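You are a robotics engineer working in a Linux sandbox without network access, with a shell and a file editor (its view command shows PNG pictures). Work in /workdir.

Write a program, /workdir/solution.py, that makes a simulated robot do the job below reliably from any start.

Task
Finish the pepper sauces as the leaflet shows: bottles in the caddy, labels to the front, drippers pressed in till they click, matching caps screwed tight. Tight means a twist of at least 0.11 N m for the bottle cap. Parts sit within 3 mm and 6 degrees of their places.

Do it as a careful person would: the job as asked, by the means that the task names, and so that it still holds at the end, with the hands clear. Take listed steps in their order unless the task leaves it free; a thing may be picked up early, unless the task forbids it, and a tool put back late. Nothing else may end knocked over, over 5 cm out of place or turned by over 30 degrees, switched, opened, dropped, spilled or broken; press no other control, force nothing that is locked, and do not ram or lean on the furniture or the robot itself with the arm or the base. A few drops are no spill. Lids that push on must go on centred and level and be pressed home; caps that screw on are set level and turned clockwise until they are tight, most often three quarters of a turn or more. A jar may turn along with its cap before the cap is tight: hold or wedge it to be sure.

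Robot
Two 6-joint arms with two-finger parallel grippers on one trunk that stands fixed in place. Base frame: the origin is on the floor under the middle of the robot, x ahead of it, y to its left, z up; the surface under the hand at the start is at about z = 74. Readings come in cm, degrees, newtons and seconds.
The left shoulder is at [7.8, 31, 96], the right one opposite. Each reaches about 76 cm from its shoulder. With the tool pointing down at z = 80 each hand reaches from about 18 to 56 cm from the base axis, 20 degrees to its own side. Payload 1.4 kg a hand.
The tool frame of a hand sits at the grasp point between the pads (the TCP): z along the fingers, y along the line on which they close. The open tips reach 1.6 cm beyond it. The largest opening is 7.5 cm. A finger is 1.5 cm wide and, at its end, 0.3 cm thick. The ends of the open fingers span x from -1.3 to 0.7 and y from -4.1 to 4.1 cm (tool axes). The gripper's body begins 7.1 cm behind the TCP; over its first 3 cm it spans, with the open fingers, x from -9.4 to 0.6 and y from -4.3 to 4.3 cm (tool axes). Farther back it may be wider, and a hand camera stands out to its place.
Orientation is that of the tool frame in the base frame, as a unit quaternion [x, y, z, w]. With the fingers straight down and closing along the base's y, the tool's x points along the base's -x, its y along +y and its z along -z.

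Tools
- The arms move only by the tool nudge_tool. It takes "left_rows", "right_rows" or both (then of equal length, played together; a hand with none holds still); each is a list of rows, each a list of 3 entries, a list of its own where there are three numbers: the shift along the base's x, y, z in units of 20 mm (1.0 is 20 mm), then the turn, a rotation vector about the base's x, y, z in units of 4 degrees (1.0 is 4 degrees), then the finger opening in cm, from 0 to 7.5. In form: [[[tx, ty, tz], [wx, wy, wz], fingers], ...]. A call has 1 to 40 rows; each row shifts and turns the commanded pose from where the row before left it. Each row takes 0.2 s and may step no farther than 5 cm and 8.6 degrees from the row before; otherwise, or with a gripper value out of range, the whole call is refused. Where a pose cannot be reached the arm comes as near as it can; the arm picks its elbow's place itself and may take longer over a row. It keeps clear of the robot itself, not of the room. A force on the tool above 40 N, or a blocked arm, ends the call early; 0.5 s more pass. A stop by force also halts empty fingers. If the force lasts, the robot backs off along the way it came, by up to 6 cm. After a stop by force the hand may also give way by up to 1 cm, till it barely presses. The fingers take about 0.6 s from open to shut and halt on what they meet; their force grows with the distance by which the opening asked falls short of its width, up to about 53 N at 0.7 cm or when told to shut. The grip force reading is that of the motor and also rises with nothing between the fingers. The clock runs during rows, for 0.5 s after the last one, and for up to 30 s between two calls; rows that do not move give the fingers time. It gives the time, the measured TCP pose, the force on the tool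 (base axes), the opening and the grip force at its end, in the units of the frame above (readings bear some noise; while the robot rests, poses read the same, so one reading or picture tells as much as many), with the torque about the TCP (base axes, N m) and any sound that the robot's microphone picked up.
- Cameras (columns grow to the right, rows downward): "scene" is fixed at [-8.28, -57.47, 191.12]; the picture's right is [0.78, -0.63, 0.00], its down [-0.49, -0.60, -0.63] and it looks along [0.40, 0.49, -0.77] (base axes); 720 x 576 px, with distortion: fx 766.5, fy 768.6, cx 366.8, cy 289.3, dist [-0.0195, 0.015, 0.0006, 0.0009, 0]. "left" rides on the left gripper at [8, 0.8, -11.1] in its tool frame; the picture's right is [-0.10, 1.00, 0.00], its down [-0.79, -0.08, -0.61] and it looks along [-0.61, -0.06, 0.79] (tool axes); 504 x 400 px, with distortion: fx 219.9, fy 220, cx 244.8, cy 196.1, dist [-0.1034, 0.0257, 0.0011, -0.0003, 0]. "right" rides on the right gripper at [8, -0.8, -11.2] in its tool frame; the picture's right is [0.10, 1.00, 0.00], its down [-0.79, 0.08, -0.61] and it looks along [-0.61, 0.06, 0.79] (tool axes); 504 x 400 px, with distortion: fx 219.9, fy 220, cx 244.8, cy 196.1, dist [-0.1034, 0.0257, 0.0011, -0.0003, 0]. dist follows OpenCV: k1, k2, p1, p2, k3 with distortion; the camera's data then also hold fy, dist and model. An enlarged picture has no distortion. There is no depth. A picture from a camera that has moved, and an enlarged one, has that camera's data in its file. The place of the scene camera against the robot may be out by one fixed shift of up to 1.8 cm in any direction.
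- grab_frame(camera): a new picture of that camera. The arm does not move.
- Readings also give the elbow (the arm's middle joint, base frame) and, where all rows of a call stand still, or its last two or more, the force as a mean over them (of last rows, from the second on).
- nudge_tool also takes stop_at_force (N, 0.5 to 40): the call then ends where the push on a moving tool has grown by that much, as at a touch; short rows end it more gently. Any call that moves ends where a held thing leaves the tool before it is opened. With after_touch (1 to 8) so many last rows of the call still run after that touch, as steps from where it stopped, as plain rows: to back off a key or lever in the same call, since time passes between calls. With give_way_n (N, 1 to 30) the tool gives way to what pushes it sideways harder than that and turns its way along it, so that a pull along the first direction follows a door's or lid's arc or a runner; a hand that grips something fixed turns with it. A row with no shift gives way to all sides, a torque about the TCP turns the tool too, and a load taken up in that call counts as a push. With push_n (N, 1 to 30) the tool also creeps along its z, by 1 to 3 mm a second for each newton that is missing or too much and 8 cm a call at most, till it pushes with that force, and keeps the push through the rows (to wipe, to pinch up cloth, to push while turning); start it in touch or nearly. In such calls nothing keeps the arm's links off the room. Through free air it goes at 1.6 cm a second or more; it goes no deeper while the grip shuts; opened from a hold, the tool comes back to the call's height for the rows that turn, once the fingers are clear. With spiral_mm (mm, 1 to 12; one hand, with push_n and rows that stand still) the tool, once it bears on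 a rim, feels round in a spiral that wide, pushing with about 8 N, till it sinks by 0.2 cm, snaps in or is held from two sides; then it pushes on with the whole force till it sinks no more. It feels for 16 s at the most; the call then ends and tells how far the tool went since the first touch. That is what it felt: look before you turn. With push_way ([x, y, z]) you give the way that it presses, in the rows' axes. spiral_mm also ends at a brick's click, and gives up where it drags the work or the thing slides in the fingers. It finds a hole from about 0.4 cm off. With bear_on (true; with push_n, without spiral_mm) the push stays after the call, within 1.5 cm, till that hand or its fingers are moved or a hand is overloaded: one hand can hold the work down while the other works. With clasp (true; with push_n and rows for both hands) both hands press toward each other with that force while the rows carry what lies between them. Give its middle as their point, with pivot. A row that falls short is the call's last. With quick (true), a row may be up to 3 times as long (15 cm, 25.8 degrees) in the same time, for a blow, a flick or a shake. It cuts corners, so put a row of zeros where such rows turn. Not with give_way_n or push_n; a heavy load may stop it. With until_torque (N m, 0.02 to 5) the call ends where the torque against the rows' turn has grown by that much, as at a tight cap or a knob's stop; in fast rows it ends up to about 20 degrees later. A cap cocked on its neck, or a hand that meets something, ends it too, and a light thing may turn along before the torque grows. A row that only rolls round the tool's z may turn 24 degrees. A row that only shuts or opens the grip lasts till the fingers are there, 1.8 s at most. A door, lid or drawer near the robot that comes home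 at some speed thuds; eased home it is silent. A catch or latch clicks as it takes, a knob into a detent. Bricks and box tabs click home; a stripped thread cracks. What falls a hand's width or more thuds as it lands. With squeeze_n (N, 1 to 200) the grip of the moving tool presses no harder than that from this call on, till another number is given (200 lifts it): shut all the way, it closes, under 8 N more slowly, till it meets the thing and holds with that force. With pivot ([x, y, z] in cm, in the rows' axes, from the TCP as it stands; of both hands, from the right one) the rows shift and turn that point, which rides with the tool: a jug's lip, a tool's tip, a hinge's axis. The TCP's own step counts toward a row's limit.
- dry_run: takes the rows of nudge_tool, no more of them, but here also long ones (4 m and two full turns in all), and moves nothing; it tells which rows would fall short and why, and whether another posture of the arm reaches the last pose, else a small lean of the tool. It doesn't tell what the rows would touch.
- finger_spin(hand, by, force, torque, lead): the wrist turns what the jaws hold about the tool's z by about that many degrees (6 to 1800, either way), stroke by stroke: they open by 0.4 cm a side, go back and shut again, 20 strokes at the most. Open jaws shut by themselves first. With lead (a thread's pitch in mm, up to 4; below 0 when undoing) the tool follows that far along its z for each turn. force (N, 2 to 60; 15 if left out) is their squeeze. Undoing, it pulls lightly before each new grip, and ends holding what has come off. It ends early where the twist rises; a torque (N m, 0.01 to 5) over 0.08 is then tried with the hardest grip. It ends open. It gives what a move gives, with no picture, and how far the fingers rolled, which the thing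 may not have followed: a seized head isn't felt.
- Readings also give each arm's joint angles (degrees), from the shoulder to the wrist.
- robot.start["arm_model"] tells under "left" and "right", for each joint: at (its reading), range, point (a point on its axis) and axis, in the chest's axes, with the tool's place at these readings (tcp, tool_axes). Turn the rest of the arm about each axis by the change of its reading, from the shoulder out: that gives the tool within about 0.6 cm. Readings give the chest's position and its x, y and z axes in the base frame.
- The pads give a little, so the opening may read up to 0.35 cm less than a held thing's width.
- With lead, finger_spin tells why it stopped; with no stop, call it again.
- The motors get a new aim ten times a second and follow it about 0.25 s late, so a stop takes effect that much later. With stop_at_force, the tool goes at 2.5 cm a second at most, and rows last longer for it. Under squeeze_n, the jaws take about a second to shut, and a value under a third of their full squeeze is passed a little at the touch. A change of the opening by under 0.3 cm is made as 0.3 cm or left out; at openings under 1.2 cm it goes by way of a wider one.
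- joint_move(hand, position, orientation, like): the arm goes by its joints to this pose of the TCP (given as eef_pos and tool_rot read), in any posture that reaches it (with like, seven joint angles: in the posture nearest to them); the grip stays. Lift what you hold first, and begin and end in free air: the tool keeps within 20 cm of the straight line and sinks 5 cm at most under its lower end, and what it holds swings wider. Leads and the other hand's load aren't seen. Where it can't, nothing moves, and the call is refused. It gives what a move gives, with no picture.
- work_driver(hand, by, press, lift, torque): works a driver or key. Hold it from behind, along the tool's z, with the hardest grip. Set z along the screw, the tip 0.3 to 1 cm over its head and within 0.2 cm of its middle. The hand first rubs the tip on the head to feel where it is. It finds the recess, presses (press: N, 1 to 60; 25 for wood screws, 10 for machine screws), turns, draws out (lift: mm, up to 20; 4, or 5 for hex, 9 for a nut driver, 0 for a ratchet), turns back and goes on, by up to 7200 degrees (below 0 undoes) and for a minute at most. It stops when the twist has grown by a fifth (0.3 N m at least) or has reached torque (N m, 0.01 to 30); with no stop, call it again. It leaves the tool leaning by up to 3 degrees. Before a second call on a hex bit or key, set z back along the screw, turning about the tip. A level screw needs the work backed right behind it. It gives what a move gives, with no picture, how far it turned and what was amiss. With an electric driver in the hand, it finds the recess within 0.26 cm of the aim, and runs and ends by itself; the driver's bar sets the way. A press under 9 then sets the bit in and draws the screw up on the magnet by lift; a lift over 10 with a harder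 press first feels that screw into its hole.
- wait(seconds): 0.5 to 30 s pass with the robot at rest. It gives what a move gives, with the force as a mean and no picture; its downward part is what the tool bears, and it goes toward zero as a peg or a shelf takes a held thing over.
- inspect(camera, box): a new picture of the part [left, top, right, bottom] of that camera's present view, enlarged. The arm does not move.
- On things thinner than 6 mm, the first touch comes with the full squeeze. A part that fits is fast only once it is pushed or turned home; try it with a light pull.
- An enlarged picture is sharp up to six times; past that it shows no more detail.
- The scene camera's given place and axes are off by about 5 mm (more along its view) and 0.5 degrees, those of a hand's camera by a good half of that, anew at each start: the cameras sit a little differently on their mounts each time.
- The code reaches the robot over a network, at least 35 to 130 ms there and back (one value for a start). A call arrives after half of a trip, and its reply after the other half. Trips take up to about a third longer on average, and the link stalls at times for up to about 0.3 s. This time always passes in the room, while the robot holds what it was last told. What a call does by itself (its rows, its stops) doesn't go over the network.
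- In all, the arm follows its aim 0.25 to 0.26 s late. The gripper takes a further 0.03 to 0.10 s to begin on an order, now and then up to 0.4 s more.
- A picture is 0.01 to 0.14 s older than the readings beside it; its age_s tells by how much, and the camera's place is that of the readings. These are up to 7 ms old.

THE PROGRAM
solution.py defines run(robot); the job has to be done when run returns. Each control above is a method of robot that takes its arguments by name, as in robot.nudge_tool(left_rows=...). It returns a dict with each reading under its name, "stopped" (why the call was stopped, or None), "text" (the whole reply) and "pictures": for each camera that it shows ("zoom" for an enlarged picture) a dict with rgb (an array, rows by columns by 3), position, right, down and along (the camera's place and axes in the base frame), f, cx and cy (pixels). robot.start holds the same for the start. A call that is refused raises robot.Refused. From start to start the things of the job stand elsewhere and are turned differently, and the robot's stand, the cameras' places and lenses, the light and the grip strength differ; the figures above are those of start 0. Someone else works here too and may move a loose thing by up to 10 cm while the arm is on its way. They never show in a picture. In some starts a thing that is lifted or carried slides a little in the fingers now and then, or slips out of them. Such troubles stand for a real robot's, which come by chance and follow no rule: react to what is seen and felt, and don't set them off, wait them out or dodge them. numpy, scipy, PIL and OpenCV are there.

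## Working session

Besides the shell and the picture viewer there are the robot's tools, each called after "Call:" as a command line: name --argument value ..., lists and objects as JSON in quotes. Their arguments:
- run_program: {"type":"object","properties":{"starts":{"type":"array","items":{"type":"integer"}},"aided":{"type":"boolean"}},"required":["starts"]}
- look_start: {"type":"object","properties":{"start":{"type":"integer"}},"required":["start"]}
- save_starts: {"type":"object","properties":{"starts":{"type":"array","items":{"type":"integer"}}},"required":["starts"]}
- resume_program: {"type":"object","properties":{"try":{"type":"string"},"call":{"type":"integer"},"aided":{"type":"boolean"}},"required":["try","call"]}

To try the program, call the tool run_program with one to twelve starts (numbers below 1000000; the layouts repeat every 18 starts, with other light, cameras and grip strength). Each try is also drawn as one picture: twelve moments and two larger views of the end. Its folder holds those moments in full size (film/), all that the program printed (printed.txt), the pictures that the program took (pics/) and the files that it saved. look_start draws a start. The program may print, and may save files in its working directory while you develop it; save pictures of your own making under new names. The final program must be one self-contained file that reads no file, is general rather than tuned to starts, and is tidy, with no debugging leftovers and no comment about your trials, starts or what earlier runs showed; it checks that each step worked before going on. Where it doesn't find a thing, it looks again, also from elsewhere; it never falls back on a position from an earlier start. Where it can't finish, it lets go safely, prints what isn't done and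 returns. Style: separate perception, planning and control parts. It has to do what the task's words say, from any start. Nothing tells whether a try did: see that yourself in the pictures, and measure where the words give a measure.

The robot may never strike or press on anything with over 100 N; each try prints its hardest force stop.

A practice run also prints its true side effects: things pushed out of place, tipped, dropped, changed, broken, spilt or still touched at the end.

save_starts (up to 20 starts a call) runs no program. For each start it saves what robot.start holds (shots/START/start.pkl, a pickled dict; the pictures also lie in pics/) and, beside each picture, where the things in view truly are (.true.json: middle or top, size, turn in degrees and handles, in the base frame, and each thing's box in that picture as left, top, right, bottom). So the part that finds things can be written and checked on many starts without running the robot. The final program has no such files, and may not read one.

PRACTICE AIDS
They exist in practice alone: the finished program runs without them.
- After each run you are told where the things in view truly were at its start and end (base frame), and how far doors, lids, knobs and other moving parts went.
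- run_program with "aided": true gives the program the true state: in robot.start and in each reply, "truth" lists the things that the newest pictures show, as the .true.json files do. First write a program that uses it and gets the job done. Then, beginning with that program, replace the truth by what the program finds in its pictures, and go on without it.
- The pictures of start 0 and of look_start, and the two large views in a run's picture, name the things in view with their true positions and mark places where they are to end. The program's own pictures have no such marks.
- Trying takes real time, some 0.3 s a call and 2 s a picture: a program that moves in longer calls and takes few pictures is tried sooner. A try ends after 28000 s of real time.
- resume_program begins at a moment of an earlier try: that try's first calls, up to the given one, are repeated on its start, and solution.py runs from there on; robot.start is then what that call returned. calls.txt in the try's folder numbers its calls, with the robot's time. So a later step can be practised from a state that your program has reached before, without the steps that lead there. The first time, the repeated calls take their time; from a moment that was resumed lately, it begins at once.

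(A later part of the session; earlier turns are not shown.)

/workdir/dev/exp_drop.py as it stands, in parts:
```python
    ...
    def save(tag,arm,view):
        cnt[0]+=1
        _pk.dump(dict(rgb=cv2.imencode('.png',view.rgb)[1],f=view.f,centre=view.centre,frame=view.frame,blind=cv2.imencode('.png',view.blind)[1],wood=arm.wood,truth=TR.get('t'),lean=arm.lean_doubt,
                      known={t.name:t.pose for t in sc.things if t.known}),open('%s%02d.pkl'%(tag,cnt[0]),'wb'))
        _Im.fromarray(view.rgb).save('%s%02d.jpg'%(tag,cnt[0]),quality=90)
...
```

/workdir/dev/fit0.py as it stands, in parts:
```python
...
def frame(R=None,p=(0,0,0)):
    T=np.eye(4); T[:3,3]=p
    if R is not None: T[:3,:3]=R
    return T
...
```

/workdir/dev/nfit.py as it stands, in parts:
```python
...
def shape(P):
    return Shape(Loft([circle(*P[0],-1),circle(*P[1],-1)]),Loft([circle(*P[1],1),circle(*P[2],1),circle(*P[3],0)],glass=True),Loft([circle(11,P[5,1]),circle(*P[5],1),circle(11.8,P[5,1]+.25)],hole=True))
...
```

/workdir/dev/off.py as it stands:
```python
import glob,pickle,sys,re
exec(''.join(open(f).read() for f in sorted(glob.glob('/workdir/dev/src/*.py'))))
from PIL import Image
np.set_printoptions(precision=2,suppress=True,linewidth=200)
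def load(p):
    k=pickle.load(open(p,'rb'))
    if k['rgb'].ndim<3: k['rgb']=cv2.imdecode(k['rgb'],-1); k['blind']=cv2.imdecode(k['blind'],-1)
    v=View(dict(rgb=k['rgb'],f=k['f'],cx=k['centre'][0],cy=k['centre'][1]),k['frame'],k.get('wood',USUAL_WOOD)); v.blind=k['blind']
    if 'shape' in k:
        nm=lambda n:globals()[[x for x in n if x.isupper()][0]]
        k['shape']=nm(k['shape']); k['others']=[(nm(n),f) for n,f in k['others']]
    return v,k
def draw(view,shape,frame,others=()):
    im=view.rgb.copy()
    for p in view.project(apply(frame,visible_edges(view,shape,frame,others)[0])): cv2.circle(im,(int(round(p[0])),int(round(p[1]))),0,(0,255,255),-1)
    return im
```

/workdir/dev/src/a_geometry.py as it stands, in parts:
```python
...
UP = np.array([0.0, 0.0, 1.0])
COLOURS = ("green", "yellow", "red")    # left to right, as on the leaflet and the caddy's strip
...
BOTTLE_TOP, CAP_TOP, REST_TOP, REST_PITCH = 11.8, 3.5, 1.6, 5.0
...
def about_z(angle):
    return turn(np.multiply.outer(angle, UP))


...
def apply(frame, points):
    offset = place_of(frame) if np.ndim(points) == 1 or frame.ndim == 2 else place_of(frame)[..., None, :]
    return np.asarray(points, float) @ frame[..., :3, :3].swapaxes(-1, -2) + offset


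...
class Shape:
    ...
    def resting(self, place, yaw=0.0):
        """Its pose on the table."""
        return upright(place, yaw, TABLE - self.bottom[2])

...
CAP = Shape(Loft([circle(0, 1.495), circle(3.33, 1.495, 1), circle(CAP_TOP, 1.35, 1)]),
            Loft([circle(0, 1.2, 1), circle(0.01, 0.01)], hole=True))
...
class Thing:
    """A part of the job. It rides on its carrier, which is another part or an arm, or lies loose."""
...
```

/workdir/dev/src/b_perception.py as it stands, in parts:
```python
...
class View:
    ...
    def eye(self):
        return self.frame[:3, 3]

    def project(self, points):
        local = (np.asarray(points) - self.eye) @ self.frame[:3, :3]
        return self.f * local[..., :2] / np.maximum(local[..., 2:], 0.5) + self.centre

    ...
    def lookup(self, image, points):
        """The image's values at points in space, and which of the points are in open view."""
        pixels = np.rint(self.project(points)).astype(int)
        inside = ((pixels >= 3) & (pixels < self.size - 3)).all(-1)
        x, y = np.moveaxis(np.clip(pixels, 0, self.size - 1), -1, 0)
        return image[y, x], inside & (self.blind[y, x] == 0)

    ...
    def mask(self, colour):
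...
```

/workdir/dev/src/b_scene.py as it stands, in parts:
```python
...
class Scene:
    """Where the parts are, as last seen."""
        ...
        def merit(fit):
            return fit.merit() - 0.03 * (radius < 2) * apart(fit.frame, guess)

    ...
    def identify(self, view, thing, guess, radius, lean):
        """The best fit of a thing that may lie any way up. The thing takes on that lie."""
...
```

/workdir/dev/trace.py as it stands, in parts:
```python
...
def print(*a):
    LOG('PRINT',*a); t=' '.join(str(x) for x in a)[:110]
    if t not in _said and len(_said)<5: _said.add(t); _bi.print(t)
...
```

```bash
cd /workdir/dev; cat src/f_job.py
```

```text
# ======================================================================================
# The job: handling the parts, step by step
# ======================================================================================

TIGHT = 0.2         # N m beyond what the arm's own friction reads: nearly twice what the task asks for
COCKED, RUN_IN = 200, 630       # a cap that resists before the first of these turns is cocked; by the second it is due to


class Job(Crew):

    def __init__(self, robot):
        super().__init__(robot)
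        self.refused = robot.Refused
        self.home = self.bench = None       # where the caddy stood at first, and where it is worked on

    # ---- taking and leaving ----

    def approach(self, arm, thing, grip, grasp):
        """Bring the open fingers round a thing, looking on the way, and shut them."""
        arm.opening, faced = grip.opening, thing.shape is BOTTLE and thing.front is not None
        self.planner.failed.append(thing.pose @ grasp)
        self.move(arm, thing.pose @ grasp @ pose([0, 0, -grip.stops[0]]))
        self.look(arm, thing.base, 3)
        if np.isinf(self.planner.approach_cost(arm, thing, grip, thing.pose @ grasp)):
            raise Trouble(f"the {thing.name} stands elsewhere than planned for")
        for back in grip.stops[1:]:
            arm.reach(thing.pose @ grasp @ pose([0, 0, -back]), across=0.12, height=0.2 if back < 1 else 0.4, free=back > 0)
            if thing.shape.radius > 4 or back > 2:
                self.look(arm, thing.base)
            if thing.shape.radius < 4 and back < 3 and not self.close_up(arm, thing):
                raise Moved(thing.base)
        arm.reach(thing.pose @ grasp, across=0.12, height=0.18, tries=4, free=thing.shape.kind is not DRIPPER)
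        if faced and thing.front is None:
            raise Trouble(f"the {thing.name} has been turned")
        if abs(arm.grip(0, grip.squeeze) - grip.width) > 0.4:
            raise Trouble(f"the fingers missed the {thing.name}")
        self.planner.failed.pop()

    def pick(self, arm, thing, grasp):
        self.approach(arm, thing, GRIPS[thing.shape], grasp)
        thing.put(thing.pose, arm)
        arm.load, arm.snapped = thing, False
        arm.line(shifted(arm.pose, 2 * UP), 0.5)
        self.feel_load(arm)

    def feel_load(self, arm, view=None):
        """Make sure that the load is still held, and see how it lies in the hand."""
        if not arm.holding:
            raise Trouble(f"the {arm.load.name} slipped out")
        if not self.close_up(arm, arm.load, view):
            raise Trouble(f"the {arm.load.name} has shifted in the hand")

    def let_go(self, arm, opening, back):
        arm.relax()
        arm.grip(opening)
        arm.load = None
        self.withdraw(arm, back)

    def withdraw(self, arm, back):
        """Draw back along the fingers, swinging them forward if the arm cannot rise so far."""
        for swing in (0, 8, 16, 24):
            target = arm.pose @ pose(rotation=turn([0, -swing, 0])) @ pose([0, 0, -back])
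            if arm.kinematics.margin(arm.solve(target)) > 0:
                break
        arm.line(target, 1.5)

    def put_down(self, arm, holder=None, seat=None):
        """Set the load down on the table, with a view to its seat if that is given."""
        thing, grip = arm.load, GRIPS[arm.load.shape]
        lie, frame, short = self.planner.stopover(arm, holder, seat)
        self.move(arm, shifted(frame, 2.5 * UP) @ landing(thing, lie, short))
        self.feel_load(arm)
        tool = frame @ landing(thing, lie, short)
        arm.reach(shifted(tool, UP), across=0.3)
        arm.line(shifted(tool, -0.8 * UP), 0.3, free=False, stop_at_force=10)
        arm.relax()
        thing.put(levelled(arm.pose @ inv(tool) @ frame, lie.middle))
        thing.shape, thing.astray = lie, bool(thing.shape.lean or lie.lean or short)
        self.let_go(arm, grip.opening, grip.stops[0])

    def empty_hands(self, keep=None):
        for arm in self.arms:
            if arm.load not in (None, keep):
                self.put_down(arm)

    def fetch(self, thing, holder, seat):
        """Get a thing into a hand that can set it in its seat, which is a function of the labels read.
        Gives the arm and the seat, turned to suit it."""
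        self.empty_hands(keep=thing)
        self.bring_caddy_near()
        for stopovers in range(6):
            if thing.carrier not in self.arms:
                if thing.astray:
                    self.visit(thing)
                    thing.astray = False
                if thing.shape is BOTTLE:
                    self.read_front(thing)
                choice = self.planner.grasp(thing, holder, seat())
                if choice is None:
                    self.space.widen()
                    raise Trouble(f"the {thing.name} cannot be grasped")
                self.pick(choice[1], thing, choice[2])
            arm = thing.carrier
            chosen = self.planner.seating(arm, holder, seat(), 2 + 3 * stopovers)
            if chosen is not None:
                return arm, chosen
            self.put_down(arm, holder, seat())
        raise Trouble(f"the {thing.name} cannot be brought to its place")

    # ---- the caddy ----

    def slide(self, target):
        """Slide the empty caddy over the table to a pose; tells whether there is a grip for that."""
        caddy, choice = self.scene.caddy, self.planner.slide_grip(target)
        if choice is None:
            return False
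        arm, grip, grasp = choice
        self.approach(arm, caddy, grip, grasp)
        self.home = caddy.pose if self.home is None else self.home
        held = inv(arm.pose) @ caddy.pose
        target = shifted(target, (caddy.pose - target)[2, 3] * UP)
        length = 6 * misfit(target, caddy.pose)
        path = arm.within_reach(glide(caddy.pose, target, np.arange(0.7, length + 1, 0.7) / length) @ inv(held))
        with self.escorting(arm, held):
            arm.follow([arm.joints, *path], free=False)
        self.let_go(arm, grip.opening, grip.stops[0])
        self.look(arm, caddy, 3)
        return True

    @contextlib.contextmanager
    def escorting(self, arm, held):
        """However the moves within end, the caddy has gone along, lying at `held` from the hand."""
        try:
            yield
        finally:
            frame = arm.pose @ held
            self.scene.caddy.put(upright(place_of(frame), yaw_of(frame), self.scene.caddy.pose[2, 3]))

    def bring_caddy_near(self):
        caddy = self.scene.caddy
        if not self.scene.riders(caddy) and (self.bench is None or misfit(self.bench, caddy.pose) > 0.6):
            self.empty_hands()
            for spot in itertools.islice(self.planner.caddy_spots(), 40):
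                if misfit(spot, caddy.pose) < 0.2 or self.slide(spot):
                    break
            self.bench = caddy.pose

    def put_caddy_back(self):
        caddy = self.scene.caddy
        for _ in range(5):
            left, cargo = misfit(self.home, caddy.pose), [thing for thing in self.scene.things if thing.base is caddy]
            choice = self.planner.shove(caddy.pose, self.home, left - 0.2, cargo) if left > 0.75 else None
            if choice is None:
                break
            arm, arm.opening, tool, motion = choice
            self.move(arm, caddy.pose @ tool @ STANDOFF)
            self.look(arm, caddy, 3)
            arm.reach(caddy.pose @ inv(motion[1]) @ tool, across=0.4, height=0.3)
            with self.escorting(arm, inv(tool)):
                arm.push(caddy.pose @ motion @ tool)
            arm.relax()
            arm.line(arm.pose @ STANDOFF, 1.5)
            self.look(arm, caddy, 3)
        if misfit(self.home, caddy.pose) > 0.9:
            raise Trouble("the caddy is not back in its place")

    # ---- the three steps of the leaflet ----

    def see_seat(self, arm, holder):
        """Measure the held thing and what is to take it; a bottle's neck in the same picture."""
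        thing = arm.load
        if holder is self.scene.caddy:
            self.feel_load(arm)
            self.look(arm, holder)
        else:
            view = arm.view(np.vstack([apply(holder.pose, NECK.corners), apply(thing.pose, thing.shape.corners)]), 0.5)
            self.feel_load(arm, view)
            if not self.close_up(arm, holder, view):
                raise Moved(self.scene.caddy)

    def hover(self, arm, holder, entry, height, across):
        """Bring the held thing to where the shoulder alone will lower it to `entry`, a pose on the holder.
        Tells whether a picture then bears that out."""
        thing = arm.load

        def aim():
            point = apply(thing.local, thing.shape.bottom)
            return shifted(holder.pose @ entry, -arm.arc(point) * height) @ inv(thing.local), point

        way = arm.arc(aim()[1])
        arm.reach(*aim(), across=across, height=0.3, tries=10, way=way)
        self.see_seat(arm, holder)
        miss = arm.miss(*aim())
        return norm(miss[:2] + way[:2] * miss[2]) < 0.12

    @staticmethod
    def has_entered(thing, holder, seat):
        return (thing.pose - holder.pose @ seat)[2, 3] < ENTRY[thing.shape] - 0.35 and apart(thing.pose, holder.pose @ seat) < 0.8

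    def insert(self, arm, holder, seat, depth=np.inf):
        """Lower the held thing toward its seat, by at most `depth` from where it begins to go in.
        A camera is least sure of distance, so if the thing catches it is tried nearer and farther."""
        thing = arm.load
        entry, heights = shifted(seat, ENTRY[thing.shape] * UP), HOVERS[thing.shape]
        self.move(arm, shifted(holder.pose @ entry, heights[0] * UP) @ inv(thing.local))
        self.look(arm, self.scene.caddy, 3)
        self.hover(arm, holder, entry, heights[1], 0.25)
        self.hover(arm, holder, entry, heights[2], 0.12)
        ahead = about_z(heading_of(arm.pose) - yaw_of(holder.pose))[:, 0]
        for nudge in (0, 0, -0.15, 0.15):
            any(self.hover(arm, holder, shifted(entry, nudge * ahead), heights[3], 0.07) for _ in range(3))
            point = apply(thing.local, thing.shape.bottom)
            arm.sink((thing.pose - holder.pose @ entry)[2, 3] + min(depth, ENTRY[thing.shape]), point)
            arm.relax()
            self.see_seat(arm, holder)
            if self.has_entered(thing, holder, seat) or (arm.snapped and thing.shape is DRIPPER):
                return
            arm.jog(arm.dip(-0.6, point))
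        raise Trouble(f"the {thing.name} does not go into its place")

    def check_seated(self, thing, arm):
        """Make sure by sight, if need be from elsewhere, that a part sits where it belongs."""
        tried = []
        for _ in range(3):
            if arm is None or tried:
                arm = self.visit(thing, tried=tried)
            view = arm.view(apply(thing.pose, thing.shape.corners), 2.5)
            tried.append(view.eye)
            if thing.shape is not BOTTLE:
                self.close_up(arm, thing.carrier, view)
            if self.close_up(arm, thing, view) and abs((thing.local - thing.seat)[2, 3]) < 0.9:
                return
        raise Trouble(f"the {thing.name} does not sit in its place")

    def set_bottle(self, colour):
        caddy, bottle, arm = self.scene.caddy, self.scene.bottles[colour], None
        if bottle.carrier is not caddy:
            arm, seat = self.fetch(bottle, caddy, lambda: self.scene.pocket(colour))
            self.insert(arm, caddy, seat, 1.1)
            arm.line(shifted(caddy.pose @ seat, -1.2 * UP) @ inv(bottle.local), 0.4, free=False, stop_at_force=10)
            if (bottle.pose - caddy.pose @ seat)[2, 3] > 0.9:
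                raise Trouble(f"the {bottle.name} sticks in its pocket")
            bottle.sit(caddy, seat)
            self.let_go(arm, 5.4, 8)
            self.look(arm, caddy)
        self.check_seated(bottle, arm)

    def set_dripper(self, colour):
        scene, bottle, seat, arm = self.scene, self.scene.bottles[colour], pose(BOTTLE_TOP * UP), None
        begun = scene.riders(bottle) + [thing for thing in scene.drippers if thing.carrier in self.arms]
        spare = [thing for thing in scene.drippers if thing.known and thing.carrier in (scene.rest, None)]
        if not begun + spare:
            raise Trouble("no dripper is left")
        dripper = begun[0] if begun else min(spare, key=lambda thing: (self.planner.grasp(thing, bottle, seat) or [np.inf])[0])
        if dripper.carrier is not bottle:
            arm, seat = self.fetch(dripper, bottle, lambda: seat)
            try:
                self.insert(arm, bottle, seat)
                if not arm.press(place_of(dripper.local)):
                    raise Trouble("the dripper did not click")
            finally:
                if arm.snapped:     # pulling at it now would lift the bottle
                    dripper.sit(bottle, seat)
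                    self.let_go(arm, GRIPS[DRIPPER].opening, 4)
        self.check_seated(dripper, arm)

    def set_cap(self, colour):
        bottle, cap = self.scene.bottles[colour], self.scene.caps[colour]
        if cap.carrier is not bottle:
            arm, seat = self.fetch(cap, bottle, lambda: pose(CAP_LOOSE * UP))
            try:
                self.insert(arm, bottle, seat)
            finally:
                if self.has_entered(cap, bottle, seat):    # its thread may have caught
                    cap.sit(bottle, seat)
                    self.let_go(arm, GRIPS[CAP].opening, 4)
        self.check_seated(cap, self.tighten(cap))

    def tighten(self, cap):
        """Turn a cap clockwise, stroke by stroke, till it resists. Gives the arm that did."""
        choice, grip = self.planner.stroke(cap), GRIPS[CAP]
        if choice is None:
            raise Trouble(f"the {cap.name} is out of reach for turning")
        arm, tilt, headings = choice
        first, middle, last = headings[[0, len(headings) // 2, -1]]

        def at(heading, swing=0, back=0):
            return hand_pose(apply(cap.pose, grip.point), heading, tilt + swing) @ pose([0, 0, -back])

        def centre(*where):
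            arm.reach(at(*where), across=0.15)
            if not self.close_up(arm, cap):
                raise Moved(self.scene.caddy)
            return cap.pose

        arm.opening = grip.opening
        self.move(arm, at(middle, 15, 6))
        self.look(arm, self.scene.caddy, 3)
        centre(middle, 15, 3.5)
        centre(middle)
        start = centre(first)
        idle = np.interp(np.arange(len(headings)), *arm.sweep(at(headings)))
        end, resisted = centre(last), 0
        for stroke in range(1300 // int(first - last)):
            cap.put(start, cap.carrier)     # the readings' error turns with the wrist, so the cap seems to move along a stroke
            start = centre(first)
            drift = place_of(end - start) if stroke == 0 else drift
            arm.reach(at(first), across=0.1)
            if abs(arm.grip(0, grip.squeeze) - grip.width) > 0.4:
                raise Trouble(f"the fingers missed the {cap.name}")
            steps, twists = arm.sweep(shifted(at(headings), np.linspace(-0.7 * UP, drift - 0.7 * UP, len(headings))), idle, TIGHT)
            cap.turned += first - headings[steps[-1]]
            arm.relax()
            arm.grip(grip.opening)
            resisted = resisted + 1 if twists[-1] >= TIGHT else 0
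            if resisted > (cap.turned < RUN_IN):
                break
        arm.line(at(middle))
        self.withdraw(arm, 4)
        if not resisted or cap.turned < COCKED:
            raise Trouble(f"the {cap.name} " + ("sits cocked" if resisted else "does not get tight"))
        cap.sit(cap.carrier, pose(CAP_TIGHT * UP))
        return arm

    # ---- seeing it through ----

    def back_off(self, arm):
        """Get a hand, with what it still holds, clear of the things round it."""
        arm.relax()
        if arm.load is not None and not arm.holding:
            arm.load.forget()
            arm.load = None
        if arm.load is None and arm.opening == 0:
            arm.grip(min(max(arm.width + 1.6, 4), OPEN))
        if arm.load is not None and arm.load.shape is BOTTLE:     # it may be in a pocket
            arm.lift(max(TABLE + CADDY_TOP + GRIPS[BOTTLE].point[2] + 1.5 - arm.pose[2, 3], 0))
        for _ in range(3):
            if self.space.clearance(arm, arm.joints[None], arm.width, arm.load)[0] > 1.2 and arm.pose[2, 3] > TABLE + 5:
                break
            if arm.load is None:
                self.withdraw(arm, 3.5)
            else:
                arm.lift(2.5)

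    def recover(self, trouble):
        """Get the hands clear after a step that failed, and forget where a thing was that has got away."""
        for arm in self.arms:
            self.back_off(arm)
        if isinstance(trouble, Moved):
            self.find_again(trouble.thing)

    def attempt(self, *steps):
        """Do some steps, and start them over if one fails. Tells whether they are done."""
        for _ in range(6):
            try:
                for step in steps:
                    step()
                return True
            except (Trouble, self.refused) as trouble:
                print("Starting over:", trouble)
                with contextlib.suppress(Trouble, self.refused):
                    self.recover(trouble)
        return False

    def finish(self):
        self.empty_hands()
        for arm in self.arms:
            self.park(arm)

    def assemble(self):
        """Go through the leaflet's steps, each for all three sauces. Gives what is not done."""
        stages = {"set the {} bottle in the caddy": self.set_bottle, "press a dripper into the {} bottle": self.set_dripper,
                  "screw the {} cap tight": self.set_cap}
        undone = [text.format(colour) for text in stages for colour in COLOURS]
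        if self.attempt(self.survey):
            for text, step in stages.items():
                parts = self.scene.caps if step == self.set_cap else self.scene.bottles
                colours = sorted(COLOURS, key=lambda colour: self.planner.remoteness(parts[colour]) if parts[colour].known else 0)
                for colour in colours * 2:
                    if text.format(colour) in undone and self.attempt(self.search, functools.partial(step, colour)):
                        undone.remove(text.format(colour))
                if any(text.format(colour) in undone for colour in COLOURS):
                    break
        return undone

    def do(self):
        """Gives the steps that are not done."""
        undone = self.assemble()
        self.attempt(self.empty_hands)
        if self.home is not None and not self.attempt(self.search, self.put_caddy_back):
            undone.append("put the caddy back")
        if not self.attempt(self.finish):
            undone.append("take the hands clear")
        return undone


def run(robot):
    undone = Job(robot).do()
    print("Not done: " + "; ".join(undone) if undone else "The pepper sauces are finished.")
```

```bash
cd /workdir/dev; cat trace.py; cat plan.py; cat pl.sh; cat exp_drop.py; cat lg.sh
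```

```text
# ---- development tracing (not part of the final program) ----
import time as _time; _t0=_time.time()
import pickle as _pk, collections as _co, traceback as _tb, builtins as _bi
from PIL import Image as _Im
np.set_printoptions(precision=2,suppress=True,linewidth=200)
_log=open('log.txt','w'); _S=dict(n=0,calls=0,clock=0,job=None,text='',truth={},force=None); _ring=_co.deque(maxlen=10)
def LOG(*a): _bi.print('[%d %.0f]'%(_S['calls'],_time.time()-_t0),*a,file=_log,flush=True)
_said=set()
def print(*a):
    LOG('PRINT',*a); t=' '.join(str(x) for x in a)[:110]
    if t not in _said and len(_said)<5: _said.add(t); _bi.print(t)
def _draw(view,shape,frame,others,name):
    im=view.rgb.copy()
    im[cv2.morphologyEx(view.blind,cv2.MORPH_GRADIENT,np.ones((2,2),np.uint8))>0]=(90,90,255)
    for p in view.project(apply(frame,visible_edges(view,shape,frame,others)[0])): cv2.circle(im,(int(round(p[0])),int(round(p[1]))),0,(0,255,255),-1)
    cv2.putText(im,name,(4,14),0,0.5,(255,255,255),1); return im
def _dump():
    while _ring:
        n,view,shape,guess,fit,others,wood,vf=_ring.popleft(); view.frame=vf
        nm=[k for k,v in globals().items() if v is shape]
        _Im.fromarray(_draw(view,shape,fit.frame,others,'%d sh%.2f'%(n,fit.share))).save('v%04d.jpg'%n,quality=90)
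        _pk.dump(dict(rgb=cv2.imencode('.png',view.rgb)[1],f=view.f,centre=view.centre,frame=view.frame,blind=cv2.imencode('.png',view.blind)[1],wood=wood,T=fit.frame,guess=guess,shape=nm,others=[([k for k,v in globals().items() if v is s],f) for s,f in others]),open('k%04d.pkl'%n,'wb'))
_last={}
_fe=fit_edges
def fit_edges(view,shape,guess,slack,others=(),*a,**k):
    f=_fe(view,shape,guess,slack,others,*a,**k); _last.update(view=view,shape=shape,guess=guess,fit=f,others=others); return f
def _note(arm,view,shape,guess,fit,others):
    _S['n']+=1; _ring.append((_S['n'],view,shape,guess,fit,others,arm.wood if arm else None,view.frame))
    if ALL: _dump()
ALL=False
_ex=Scene.examine
def _examine(self,view,thing,guess,*a):
    f=_ex(self,view,thing,guess,*a); arm=min(_S['job'].arms,key=lambda a:norm(place_of(a.pose@a.mount)-view.eye))
    _note(arm,view,thing.shape,guess,f,self.around(thing,f.frame))
    LOG('  v%d examine'%_S['n'],arm.side[0],thing.name,'r%.1f sc %.2f sh %.2f n %d'%(a[0],f.score,f.share,f.count),'at',place_of(f.frame),'moved',place_of(f.frame-guess),'yaw %.1f tilt %.1f'%(yaw_of(f.frame),tilt_of(f.frame)),'err',arm.error.round(1))
    return f
Scene.examine=_examine
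_cu=Crew.close_up
for _n in ('track_held','track_standing'):
    def _mk(f):
        def g(*a): r=f(*a); _last['fit']=r; return r
        return g
    setattr(Scene,_n,_mk(getattr(Scene,_n)))
def _close(self,arm,thing,*a,**k):
    g=thing.pose; ok=_cu(self,arm,thing,*a,**k); f=_last['fit']; _note(arm,_last['view'],_last['shape'],g,f,_last['others'])
    held=thing.carrier is arm
    LOG('  v%d close'%_S['n'],thing.name,'held' if held else '',ok,'sh %.2f n %d'%(f.share,f.count),'moved',place_of(f.frame-g),'turn',turn_of(f.frame@inv(g)).round(1),'tilt %.1f'%tilt_of(f.frame),'local',place_of(thing.local))
    return ok
Crew.close_up=_close
_tk=Arm.take
def _take(self,reply):
    _tk(self,reply); _S['clock']=reply['clock']; _S['force']=np.array(reply[self.side+'_force'])
    ex=[l[:140] for l in reply['text'].split('\n') if 'heard' in l]
    if reply['stopped'] or ex: LOG('    reply',(reply['stopped'] or '')[:70],ex,'force',_S['force'],'width',self.width)
Arm.take=_take
def _wrap(cls,name,show=lambda self,r,*a,**k:'',before=False):
    f=getattr(cls,name)
    def g(self,*a,**k):
        if before: LOG(name,*[getattr(x,'name',getattr(x,'side',x if isinstance(x,str) else '')) for x in a])
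        r=f(self,*a,**k); s=show(self,r,*a,**k)
        if s: LOG('   ',name,s)
        return r
    setattr(cls,name,g)
def _hp(T): return '%s h%.0f t%.0f'%(place_of(T).round(1),wrap(heading_of(T)),tilt_of(T))
for _n in 'survey put_caddy_back set_bottle set_dripper set_cap tighten pick put_down slide read_front visit find_again insert check_seated finish'.split(): _wrap(Job,_n,before=True)
_wrap(Crew,'travel',lambda s,r,arm,T:arm.side[0]+' '+_hp(T)+' miss %s'%arm.miss(T,np.zeros(3))[:3])
_wrap(Arm,'settle',lambda s,r,T,point=(0,0,0),**k:'' if r else 'missed %s'%s.miss(T,np.array(point,float)))
_wrap(Arm,'grip',lambda s,r,*a:'%s -> %.2f at %s'%(a,r,_hp(s.pose)))
_wrap(Arm,'sweep',lambda s,r,T,*a,**k:'%d %s miss %s F %s'%(r[0][-1],' '.join('%.0f'%(100*t) for t in r[1]),s.miss(T[r[0][-1]],np.zeros(3)),_S['force']))
_wrap(Job,'tighten',lambda s,r,c:'TURNED %.0f'%c.turned)
_wrap(Planner,'shove',lambda s,r,A,T,tol,ig:tol!=0.45 and 'from %s %.0f goal %s %.0f '%(place_of(s.scene.caddy.pose),yaw_of(s.scene.caddy.pose),place_of(T),yaw_of(T))+(r and '%s %s by %s %.0f'%(r[0].side,_hp(s.scene.caddy.pose@r[2]),place_of(r[3][-1]),yaw_of(r[3][-1])) or 'none'))
_sk=Arm.sink
def _sink(s,d,p):
    z=s.pose[2,3]; c=_S['calls']; _sk(s,d,p); LOG('    SINK %s want %.2f got %.2f calls %d F %s'%(s.load.name,d,z-s.pose[2,3],_S['calls']-c,s.force))
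Arm.sink=_sink
_pr=Arm.press
def _press(s,p):
    T=s.pose; c=_S['calls']; r=_pr(s,p); LOG('    PRESS',r,'calls',_S['calls']-c,'F',s.force,'moved',-s.miss(T,p),'t%.0f'%tilt_of(T)); return r
Arm.press=_press
_wrap(Arm,'push',lambda s,r,T:'miss %s F %s'%(s.miss(T[-1],FINGERTIP*UP),s.force))
_hv=Job.hover
def _hover(s,arm,holder,entry,h,a):
    c=_S['calls']; r=_hv(s,arm,holder,entry,h,a); th=arm.load; d=apply(th.pose,th.shape.bottom)-apply(holder.pose@entry,th.shape.bottom); w=arm.arc(apply(th.local,th.shape.bottom))
    LOG('    HOVER %s h%.2f %s calls %d at entry %s z %.2f tilt %.1f'%(th.name,h,r,_S['calls']-c,((d+w*d[2])@about_z(heading_of(arm.pose)))[:2],d[2],tilt_of(th.pose))); return r
Job.hover=_hover
_he=Job.has_entered
def _ent(th,holder,entry):
    r=_he(th,holder,entry); LOG('    ENTERED',th.name,r,place_of(th.pose-holder.pose@entry),'tilt %.1f'%tilt_of(th.pose))
    if not r: _dump()
    return r
Job.has_entered=staticmethod(_ent)
_wrap(Arm,'calibrate',lambda s,r:'%s %s %s'%(s.side,r,place_of(s.mount-s.given_mount)))
_wrap(Scene,'read_faces',lambda s,r,v,t:str(t.faces))
_wrap(Job,'survey',lambda s,r:'edge %.1f'%s.scene.near_edge)
_wrap(Planner,'grasp',lambda s,r,t,*a:r and '%.1f %s %s'%(r[0],r[1].side,_hp(t.pose@r[2])))
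_wrap(Planner,'stroke',lambda s,r,t:r and '%s t%.0f %.0f %.0f'%(r[0].side,r[1],r[2][0],r[2][-1]))
_wrap(Planner,'slide_grip',lambda s,r,T:'to %s %.0f strain %.1f '%(place_of(T),yaw_of(T),s.strain(T))+(r and '%s %s'%(r[0].side,_hp(s.scene.caddy.pose@r[2])) or 'none'))
_rec=Job.recover
def _recover(self,t): LOG('RECOVER',t,''.join(_tb.format_list(_tb.extract_tb(t.__traceback__)[1:])).count('\n') and [f.name+':%d'%f.lineno for f in _tb.extract_tb(t.__traceback__) if f.name!='g']); _dump(); return _rec(self,t)
Job.recover=_recover
_ji=Job.__init__
def _init(self,robot):
    _S['job']=self
    class P:
        start=robot.start; Refused=robot.Refused
        def __getattr__(_,n):
            def call(**k):
                _S['calls']+=1; return getattr(robot,n)(**k)
            return call
    _ji(self,P())
Job.__init__=_init
_run=run
def run(robot):
    try: _run(robot)
    except Exception:
        LOG(_tb.format_exc()); _dump(); raise
    finally: _bi.print('wall %.0f cpu %.0f fits %d'%(_time.time()-_t0,_time.process_time(),_S['n']))
# offline: run the job's logic with a perfect arm and perfect perception
import sys,time
exec(open('/workdir/dev/off.py').read())
LAY=pickle.load(open('/workdir/dev/lay.pkl','rb'))
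EDGE=pickle.load(open('/workdir/dev/edge.pkl','rb'))
LAY[11].append(dict(name='bottle cap',centre=[45,-32,75.7],yaw=0))
class Ref(Exception): pass
class Rob:
    Refused=Ref
    def __init__(s,n): s.start=pickle.load(open('/workdir/shots/%d/start.pkl'%n,'rb'))
def setj(a,j): a.joints=np.array(j); a.read=a.kinematics.forward(a.joints)[0]
def follow(a,path,free=True,**o):
    setj(a,path[-1]); N['moves']+=1; N['rows']+=len(path); return True
def jog(a,step,free=True,**o): setj(a,a.joints+step); return True
def sweep(a,tools,idle=None,limit=np.inf):
    a.run(tools); tight=False
    if idle is not None: N['turn']+=4*len(tools); tight=N['turn']>720
    if tight: N['turn']=0
    return [len(tools)-1],[0.3*tight]
def grip(a,opening,squeeze=None):
    a.opening=a.width=float(opening)
    if opening==0: a.width=N['want']
    return a.width
Arm.follow,Arm.jog,Arm.sweep,Arm.grip=follow,jog,sweep,grip
def press(a,p): a.snapped=True; return True
def sink(a,d,p):
    for _ in range(4): setj(a,a.joints+a.dip(d/4,p))
Arm.press,Arm.sink=press,sink; Arm.push=lambda a,T:a.run(T)
class V: eye=np.zeros(3)
Arm.relax=lambda a:None; Arm.view=lambda a,*x:V; Arm.calibrate=lambda a:True
def measure(c,arm,thing,*a,**k):
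    for r in c.scene.things:
        if r.seated and r.base is thing: r.local=r.seat
    return True
Crew.measure=measure; Crew.close_up=lambda *a,**k:True
def wrapf(cls,name,pre=None,post=None):
    f=getattr(cls,name)
    def g(s,*a,**k):
        if pre: pre(s,*a,**k)
        r=f(s,*a,**k)
        if post: post(s,r,*a,**k)
        return r
    setattr(cls,name,g)
def pre_app(s,arm,thing,grip,grasp):
    N['want']=grip.width; T=thing.pose@grasp
    N['log'].append('%s%s t%.0f w%.0f r%.0f'%(arm.side[0].upper(),''.join(w[0] for w in thing.name.split()),tilt_of(T),arm.kinematics.twist(T),arm.kinematics.distance(place_of(T))) if thing.shape is not DRIPPER else arm.side[0].upper()+'d t%.0f'%tilt_of(T))
wrapf(Job,'approach',pre_app)
wrapf(Job,'put_down',lambda s,*a:N['log'].append('DOWN'))
wrapf(Job,'slide',None,lambda s,r,T:N['log'].append('SLIDE>%.0f,%.0f,%.0f s%.1f'%(*place_of(T)[:2],yaw_of(T),s.planner.strain(T)) if r else '-'))
def post_st(s,r,cap): N['want']=2.9; N['log'].append(r and '%s%.0ft%d'%(r[0].side[0],r[2][0]-r[2][-1],r[1]) or 'NOSTROKE')
wrapf(Planner,'stroke',None,post_st)
wrapf(Planner,'shove',None,lambda s,r,A,T,tol,ig:tol==0.45 or N['log'].append(r and 'PUSH%s%d>%.2f'%(r[0].side[0],len(r[3]),misfit(s.scene.caddy.pose@r[3][-1],T)) or 'NOPUSH'))
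def survey(c):
    sc=c.scene; L=N['lay']; g=lambda n:[t for t in L if n in t['name']]
    P=lambda t:upright(t['centre'],t['yaw'])
    sc.caddy.put(P(g('caddy')[0])); sc.caddy.faces[0]=1
    for col,t in zip(COLOURS,g('sauce bottle')): sc.bottles[col].put(P(t)); sc.bottles[col].faces[0]=1
    for col,t in zip(COLOURS,g('cap')): sc.caps[col].put(P(t))
    d=[t for t in L if t['name']=='dripper']; sc.rest.put(upright(np.mean([t['centre'] for t in d],0),d[0]['yaw']))
    N['log'].append('s%.1f'%c.planner.strain(sc.caddy.pose)); sc.near_edge=min(min(apply(t.pose,t.shape.foot)[:,0].min() for t in sc.loose())-1,EDGE[n%18]+3)
    c.space.fence()
    for a in c.arms: c.travel(a,a.parking)
Crew.survey=survey
def lay(n):
    import copy
    L=copy.deepcopy(LAY[n%18])
    if n>=18:
        r=np.random.default_rng(n); b=[t for t in L if 'sauce bottle' in t['name']]
        cs=[t['centre'] for t in b]
        for t,k in zip(b,r.permutation(3)): t['yaw']=r.uniform(-180,180); t['centre']=cs[k]
    return L
for n in map(int,sys.argv[1:]):
    N=dict(moves=0,rows=0,turn=0,log=[],lay=lay(n)); t0=time.time(); msgs=[]
    _p=print; print=lambda *a:msgs.append(str(a[-1]))
    try: und=Job(Rob(n%18)).do()
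    except Exception as e: und=[1]; msgs.append(repr(e))
    print=_p
    print(n,'OK' if not und else 'FAIL %d'%len(und),'%.0fs'%(time.time()-t0),'|'.join(k if c==1 else '%s*%d'%(k,c) for k,c in((k,len(list(g))) for k,g in itertools.groupby(N['log']))),sorted(set(msgs)),flush=True)
#!/bin/bash
cd /workdir/dev; A=("$@"); H=$(( (${#A[@]}+1)/2 ))
(OMP_NUM_THREADS=1 python3 plan.py ${A[@]:0:$H} > /tmp/p0.txt 2>&1 & OMP_NUM_THREADS=1 python3 plan.py ${A[@]:$H} > /tmp/p1.txt 2>&1; wait); cat /tmp/p0.txt /tmp/p1.txt
def run(robot):
    TR={}
    class Rb:
        start=robot.start; Refused=robot.Refused
        def __getattr__(_,n):
            def call(**k):
                r=getattr(robot,n)(**k)
                if r.get('truth') is not None: TR['t']=r['truth']
                return r
            return call
    j=Job(Rb()); j.survey(); sc=j.scene; rng=np.random.default_rng(int(abs(robot.start['left_eef_pos'][0])*100)); cnt=[0]
    def save(tag,arm,view):
        cnt[0]+=1
        _pk.dump(dict(rgb=cv2.imencode('.png',view.rgb)[1],f=view.f,centre=view.centre,frame=view.frame,blind=cv2.imencode('.png',view.blind)[1],wood=arm.wood,truth=TR.get('t'),lean=arm.lean_doubt,
                      known={t.name:t.pose for t in sc.things if t.known}),open('%s%02d.pkl'%(tag,cnt[0]),'wb'))
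        _Im.fromarray(view.rgb).save('%s%02d.jpg'%(tag,cnt[0]),quality=90)
    things=[*sc.drippers,*sc.caps.values(),min(sc.bottles.values(),key=j.planner.remoteness)]
    for th in things:
        try:
            c=j.planner.grasp(th,sc.caddy,None); arm=c[1]; j.pick(arm,th,c[2])
            spot=place_of(j.planner.free_spots(arm,CADDY if th.shape is BOTTLE else REST,th.pose,1)[0])
            T=hand_pose(spot+(14 if th.shape is BOTTLE else rng.uniform(7,16))*UP,arm.kinematics.radial(spot),40 if th.shape is BOTTLE else rng.uniform(-15,40))
            j.move(arm,T); arm.grip(7); arm.load=None; th.put(upright(spot))
            LOG('DROPPED',th.name,_hp(arm.pose))
        except Trouble as e: LOG('T',e); j.recover(e)
    for th in things: th.forget()
    seen={}
    for arm in j.arms:
        arm.opening=OPEN
        for place,heading,tilt in STANDS[:3]:
            j.move(arm,hand_pose(np.multiply(place,[1,arm.outward,1]),heading*arm.outward,tilt)); save('w',arm,arm.view())
            for t in TR['t']:
                LOG(t) if not seen else 0
                c=t.get('centre',t.get('middle'))
                if c is not None and (t['name'] in('dripper','bottle cap') or 'sauce bottle' in t['name'] and c[2]<78): seen[(t['name'],round(c[0]),round(c[1]))]=c
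    for (name,_,_),c in seen.items():
        LOG('FOUND',name,c)
        if c[2]<70: continue
        th=Thing(name,{'dripper':DRIPPER,'bottle cap':CAP}.get(name,CAP),'x'); th.put(upright(c,0,TABLE-0.5)); tried=[]
        for k in range(2):
            try:
                cost,tool,arm=min([(*j.planner.vantage(a,th,False,tried),a) for a in j.arms],key=lambda v:v[0]+apart(v[2].pose,th.pose)/20)
                j.move(arm,tool); v=arm.view(apply(th.pose,th.shape.corners),9 if 'sauce' in name else 3); tried.append(v.eye); TR['t']=[dict(name=name,centre=c)]; save('c',arm,v)
            except Trouble as e: LOG('T',e)
#!/bin/bash
# key lines of a run's log
grep -v " examine \| close \|read_faces\| travel \|^\[[0-9]* [0-9]*s\] visit\| roll \| lower \|calibrate.*False" $1/log.txt | cut -c1-${2:-170}
```

```bash
cd /workdir/dev; cat lie2.py; cat off.py; cat ed.py; ls ../runs | tail -30; ls ../runs/036_start4 | head -50
```

```text
import time
exec(open('/workdir/dev/off.py').read())
_h0=hollow_score; files=sorted(sum([glob.glob(g) for g in sys.argv[2:]],[])); ims=[]
for p in files:
    v,k=load(p); t=k['truth'][0]; c=np.array(t['centre']); kind={'dripper':DRIPPER,'bottle cap':CAP}.get(t['name'],BOTTLE)
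    if kind is DRIPPER: col='white'
    else:
        px=v.project(c).astype(int); col=max(COLOURS,key=lambda x:v.mask(x)[max(px[1]-40,0):px[1]+40,max(px[0]-40,0):px[0]+40].sum())
    sc=Scene(); th=Thing('x',kind,col); sc.things=[th]; t0=time.time(); res=[]
    _h=hollow_score
    def hs(v,s,f,_h=_h0): r=_h(v,s,f); res.append((r,s,f)); return r
    hollow_score=hs; f=sc.identify(v,th,kind.resting(c),3,k['lean'])
    print(p[-12:],col,c[2],'%.1fs'%(time.time()-t0),'L%d y%.0f sh%.2f'%(th.shape.lean,yaw_of(f.frame),f.share),' '.join('L%d:%.2f'%(s.lean,r) for r,s,_ in res if kind is CAP),flush=True)
import glob,pickle,sys,re
exec(''.join(open(f).read() for f in sorted(glob.glob('/workdir/dev/src/*.py'))))
from PIL import Image
np.set_printoptions(precision=2,suppress=True,linewidth=200)
def load(p):
    k=pickle.load(open(p,'rb'))
    if k['rgb'].ndim<3: k['rgb']=cv2.imdecode(k['rgb'],-1); k['blind']=cv2.imdecode(k['blind'],-1)
    v=View(dict(rgb=k['rgb'],f=k['f'],cx=k['centre'][0],cy=k['centre'][1]),k['frame'],k.get('wood',USUAL_WOOD)); v.blind=k['blind']
    if 'shape' in k:
        nm=lambda n:globals()[[x for x in n if x.isupper()][0]]
        k['shape']=nm(k['shape']); k['others']=[(nm(n),f) for n,f in k['others']]
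    return v,k
def draw(view,shape,frame,others=()):
    im=view.rgb.copy()
    for p in view.project(apply(frame,visible_edges(view,shape,frame,others)[0])): cv2.circle(im,(int(round(p[0])),int(round(p[1]))),0,(0,255,255),-1)
    return im
def sub(path,old,new,count=1):
    p='/workdir/dev/'+(path if '/' in path or path.endswith('.py') else 'src/'+path+'.py'); s=open(p).read()
    assert old in s,('missing',path,old[:60]); open(p,'w').write(s.replace(old,new) if count==0 else s.replace(old,new,count))
def between(path,a,b,new):
    p='/workdir/dev/'+(path if path.endswith('.py') else 'src/'+path+'.py'); s=open(p).read()
    i=s.index(a); j=s.index(b,i+1) if b else len(s); open(p,'w').write(s[:i]+new+s[j:])
027_start115
027_start116
027_start117
027_start118
027_start119
028_start118
029_start113
030_start115
031_start109
032_start110
033_start120
033_start121
033_start122
033_start123
033_start124
033_start125
033_start126
033_start127
033_start128
033_start130
033_start131
034_start121
034_start127
035_start127
036_start10
036_start13
036_start15
036_start24
036_start27
036_start4
c07.jpg
c07.pkl
c08.jpg
c08.pkl
c09.jpg
c09.pkl
c10.jpg
c10.pkl
c11.jpg
c11.pkl
c12.jpg
c12.pkl
c13.jpg
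c13.pkl
c14.jpg
c14.pkl
c15.jpg
c15.pkl
c16.jpg
c16.pkl
c17.jpg
c17.pkl
c18.jpg
c18.pkl
calls.txt
film
film.png
k0040.pkl
k0041.pkl
k0042.pkl
k0043.pkl
k0044.pkl
k0045.pkl
k0046.pkl
k0047.pkl
k0048.pkl
k0049.pkl
log.txt
pics
printed.txt
solution.py
v0040.jpg
v0041.jpg
v0042.jpg
v0043.jpg
v0044.jpg
v0045.jpg
v0046.jpg
v0047.jpg
v0048.jpg
```

```bash
cd /workdir/runs; cat > ../dev/lie3.py <<'E'
import time
exec(open('/workdir/dev/off.py').read())
files=sorted(sum([glob.glob(g) for g in sys.argv[1:]],[])); ims=[]
for p in files:
    v,k=load(p); t=k['truth'][0]; c=np.array(t['centre'])
    if t['name']!='bottle cap': continue
    px=v.project(c).astype(int); col=max(COLOURS,key=lambda x:v.mask(x)[max(px[1]-40,0):px[1]+40,max(px[0]-40,0):px[0]+40].sum())
    sc=Scene(); th=Thing('x',CAP,col); sc.things=[th]; res=[]
    oe=Scene.examine
    def ex(s,view,thing,*a):
        f=oe(s,view,thing,*a); res.append((thing.shape,f)); return f
    Scene.examine=ex; f=sc.identify(v,th,CAP.resting(c),3,k['lean']); Scene.examine=oe
    out=[]
    for s,g in res:
        own=g.frame@s.tipping; eye=apply(inv(own),v.eye); cp=about_z(np.arange(0,360,15))[...,0]; op=eye[2]<CAP.middle[2]; end=(not op)*CAP_TOP*UP
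        rim=v.lookup(v.tint[...,2],apply(own,end+1.29*cp))[0]; ins=v.lookup(v.tint[...,2],apply(own,end+1.0*cp))[0]
        out.append('L%d m%.2f %s f%.2f d%s'%(s.lean,g.merit(),'O' if op else 'C',abs(eye[2]-end[2])/norm(eye),np.percentile(rim-ins,[25,50,75]).round(2)))
    print(p[4:],col,'%.1f'%c[2],'L%d'%th.shape.lean,' | '.join(o for o,(s,g) in zip(out,res) if g.merit()>max(x.merit() for _,x in res)-0.25),flush=True)
    x,y=v.project(apply(f.frame,th.shape.middle)).astype(int); im=np.pad(v.rgb,((200,200),(200,200),(0,0)))[y+200-110:y+200+110,x+200-110:x+200+110].copy(); cv2.putText(im,p[9:-4],(2,12),0,0.4,(255,255,255)); ims.append(im)
while len(ims)%8: ims.append(ims[0]*0)
Image.fromarray(np.vstack([np.hstack(ims[i:i+8]) for i in range(0,len(ims),8)])).save('/tmp/caps.png')
E
OMP_NUM_THREADS=1 python3 ../dev/lie3.py '036_start*/c[0-9]*.pkl'
```

```text
start13/c09.pkl green 75.7 L180 L0 m1.30 C f0.72 d[0.01 0.46 0.94] | L90 m1.09 O f0.54 d[0.02 0.08 0.2 ] | L180 m1.30 O f0.80 d[1.   1.05 1.25]
start13/c10.pkl green 75.7 L180 L0 m1.32 C f0.72 d[0.04 0.3  0.85] | L90 m1.08 O f0.53 d[0.   0.02 0.08] | L180 m1.26 O f0.80 d[0.99 1.05 1.18]
start13/c15.pkl red 75.7 L180 L0 m1.32 C f0.71 d[-0.02  0.35  0.89] | L90 m1.12 O f0.56 d[-0.04  0.04  0.12] | L180 m1.35 O f0.79 d[0.95 1.   1.25]
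start13/c16.pkl red 75.7 L180 L0 m1.33 C f0.72 d[-0.    0.23  0.64] | L180 m1.34 O f0.81 d[0.88 1.   1.17]
start15/c11.pkl green 75.5 L90 L90 m1.26 O f0.25 d[0.31 0.71 0.97] | L90 m1.20 C f0.23 d[0.19 0.31 0.58]
start15/c12.pkl green 75.5 L90 L90 m1.30 O f0.25 d[0.27 0.76 0.96] | L90 m1.18 C f0.21 d[0.14 0.26 0.65]
start15/c15.pkl yellow 75.5 L90 L90 m1.29 O f0.37 d[0.09 0.68 1.04] | L90 m1.24 C f0.34 d[-0.07  0.09  0.32]
start15/c16.pkl yellow 75.5 L90 L90 m1.34 O f0.16 d[0.14 0.4  0.67] | L90 m1.20 C f0.10 d[-0.    0.08  0.32]
start15/c19.pkl red 75.7 L180 L0 m1.33 C f0.72 d[0.21 0.63 1.35] | L180 m1.36 O f0.81 d[1.37 1.46 1.58]
start15/c20.pkl red 75.7 L180 L0 m1.33 C f0.72 d[0.63 1.05 1.63] | L180 m1.37 O f0.82 d[1.72 1.82 1.88]
start24/c09.pkl green 75.5 L90 L90 m1.43 C f0.43 d[0.02 0.04 0.06] | L90 m1.25 O f0.46 d[0.01 0.07 0.36]
start24/c10.pkl green 75.5 L90 L90 m1.49 C f0.37 d[0.01 0.05 0.08]
start24/c13.pkl red 75.7 L90 L90 m0.91 C f0.29 d[-0.07 -0.01  0.04] | L90 m0.98 O f0.32 d[-0.1  -0.04 -0.01]
start24/c14.pkl yellow 75.7 L180 L0 m1.31 C f0.72 d[0.43 0.91 1.29] | L90 m1.14 O f0.53 d[-0.05  0.1   0.26] | L90 m1.13 C f0.52 d[0.02 0.07 0.21] | L180 m1.31 O f0.81 d[1.38 1.41 1.49]
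start24/c17.pkl red 75.7 L180 L0 m1.31 C f0.73 d[0.61 0.93 1.53] | L180 m1.37 O f0.83 d[1.57 1.75 1.83]
start24/c18.pkl red 75.7 L180 L0 m1.29 C f0.74 d[0.21 0.6  1.04] | L90 m1.05 O f0.50 d[-0.    0.08  0.17] | L180 m1.28 O f0.84 d[1.06 1.17 1.21]
start27/c11.pkl yellow 75.5 L90 L90 m1.48 C f0.45 d[-0.04  0.01  0.06] | L90 m1.32 O f0.49 d[0.02 0.03 0.24]
start27/c12.pkl yellow 75.5 L90 L90 m1.44 C f0.44 d[-0.02  0.    0.05] | L90 m1.33 O f0.48 d[0.01 0.04 0.2 ]
start27/c15.pkl red 75.9 L180 L0 m1.30 C f0.58 d[0.06 0.39 0.66] | L90 m1.13 O f0.72 d[-0.07  0.02  0.27] | L90 m1.13 C f0.64 d[-0.05  0.06  0.17] | L180 m1.37 O f0.62 d[0.12 0.79 1.09]
start27/c16.pkl red 75.9 L180 L0 m1.20 C f0.75 d[0.53 0.65 1.09] | L90 m1.15 O f0.54 d[-0.04  0.04  0.14] | L90 m1.13 C f0.52 d[-0.08 -0.01  0.06] | L180 m1.30 O f0.83 d[0.25 1.26 1.48]
start4/c11.pkl green 75.6 L90 L0 m1.03 C f0.58 d[-0.    0.04  0.17] | L90 m1.24 C f0.64 d[0.01 0.06 0.56] | L90 m1.21 O f0.71 d[0.01 0.04 0.12] | L180 m1.02 O f0.65 d[-0.03  0.01  0.07]
start4/c12.pkl green 75.6 L90 L90 m1.30 C f0.41 d[-0.02  0.03  0.07] | L90 m1.23 O f0.42 d[-0.03 -0.    0.04]
start4/c15.pkl yellow 75.7 L0 L0 m1.38 C f0.74 d[0.01 0.02 0.03] | L180 m1.25 O f0.84 d[-0.03 -0.01  0.01]
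start4/c16.pkl yellow 75.7 L0 L0 m1.38 C f0.74 d[0.02 0.03 0.04] | L180 m1.28 O f0.84 d[-0.09 -0.01  0.01]
start4/c17.pkl red 75.7 L0 L0 m1.45 C f0.59 d[-0.    0.02  0.06] | L180 m1.29 O f0.64 d[-0.01  0.    0.02]
start4/c18.pkl red 75.7 L0 L0 m1.44 C f0.58 d[0.01 0.04 0.05] | L180 m1.29 O f0.63 d[-0.01  0.    0.03]
```

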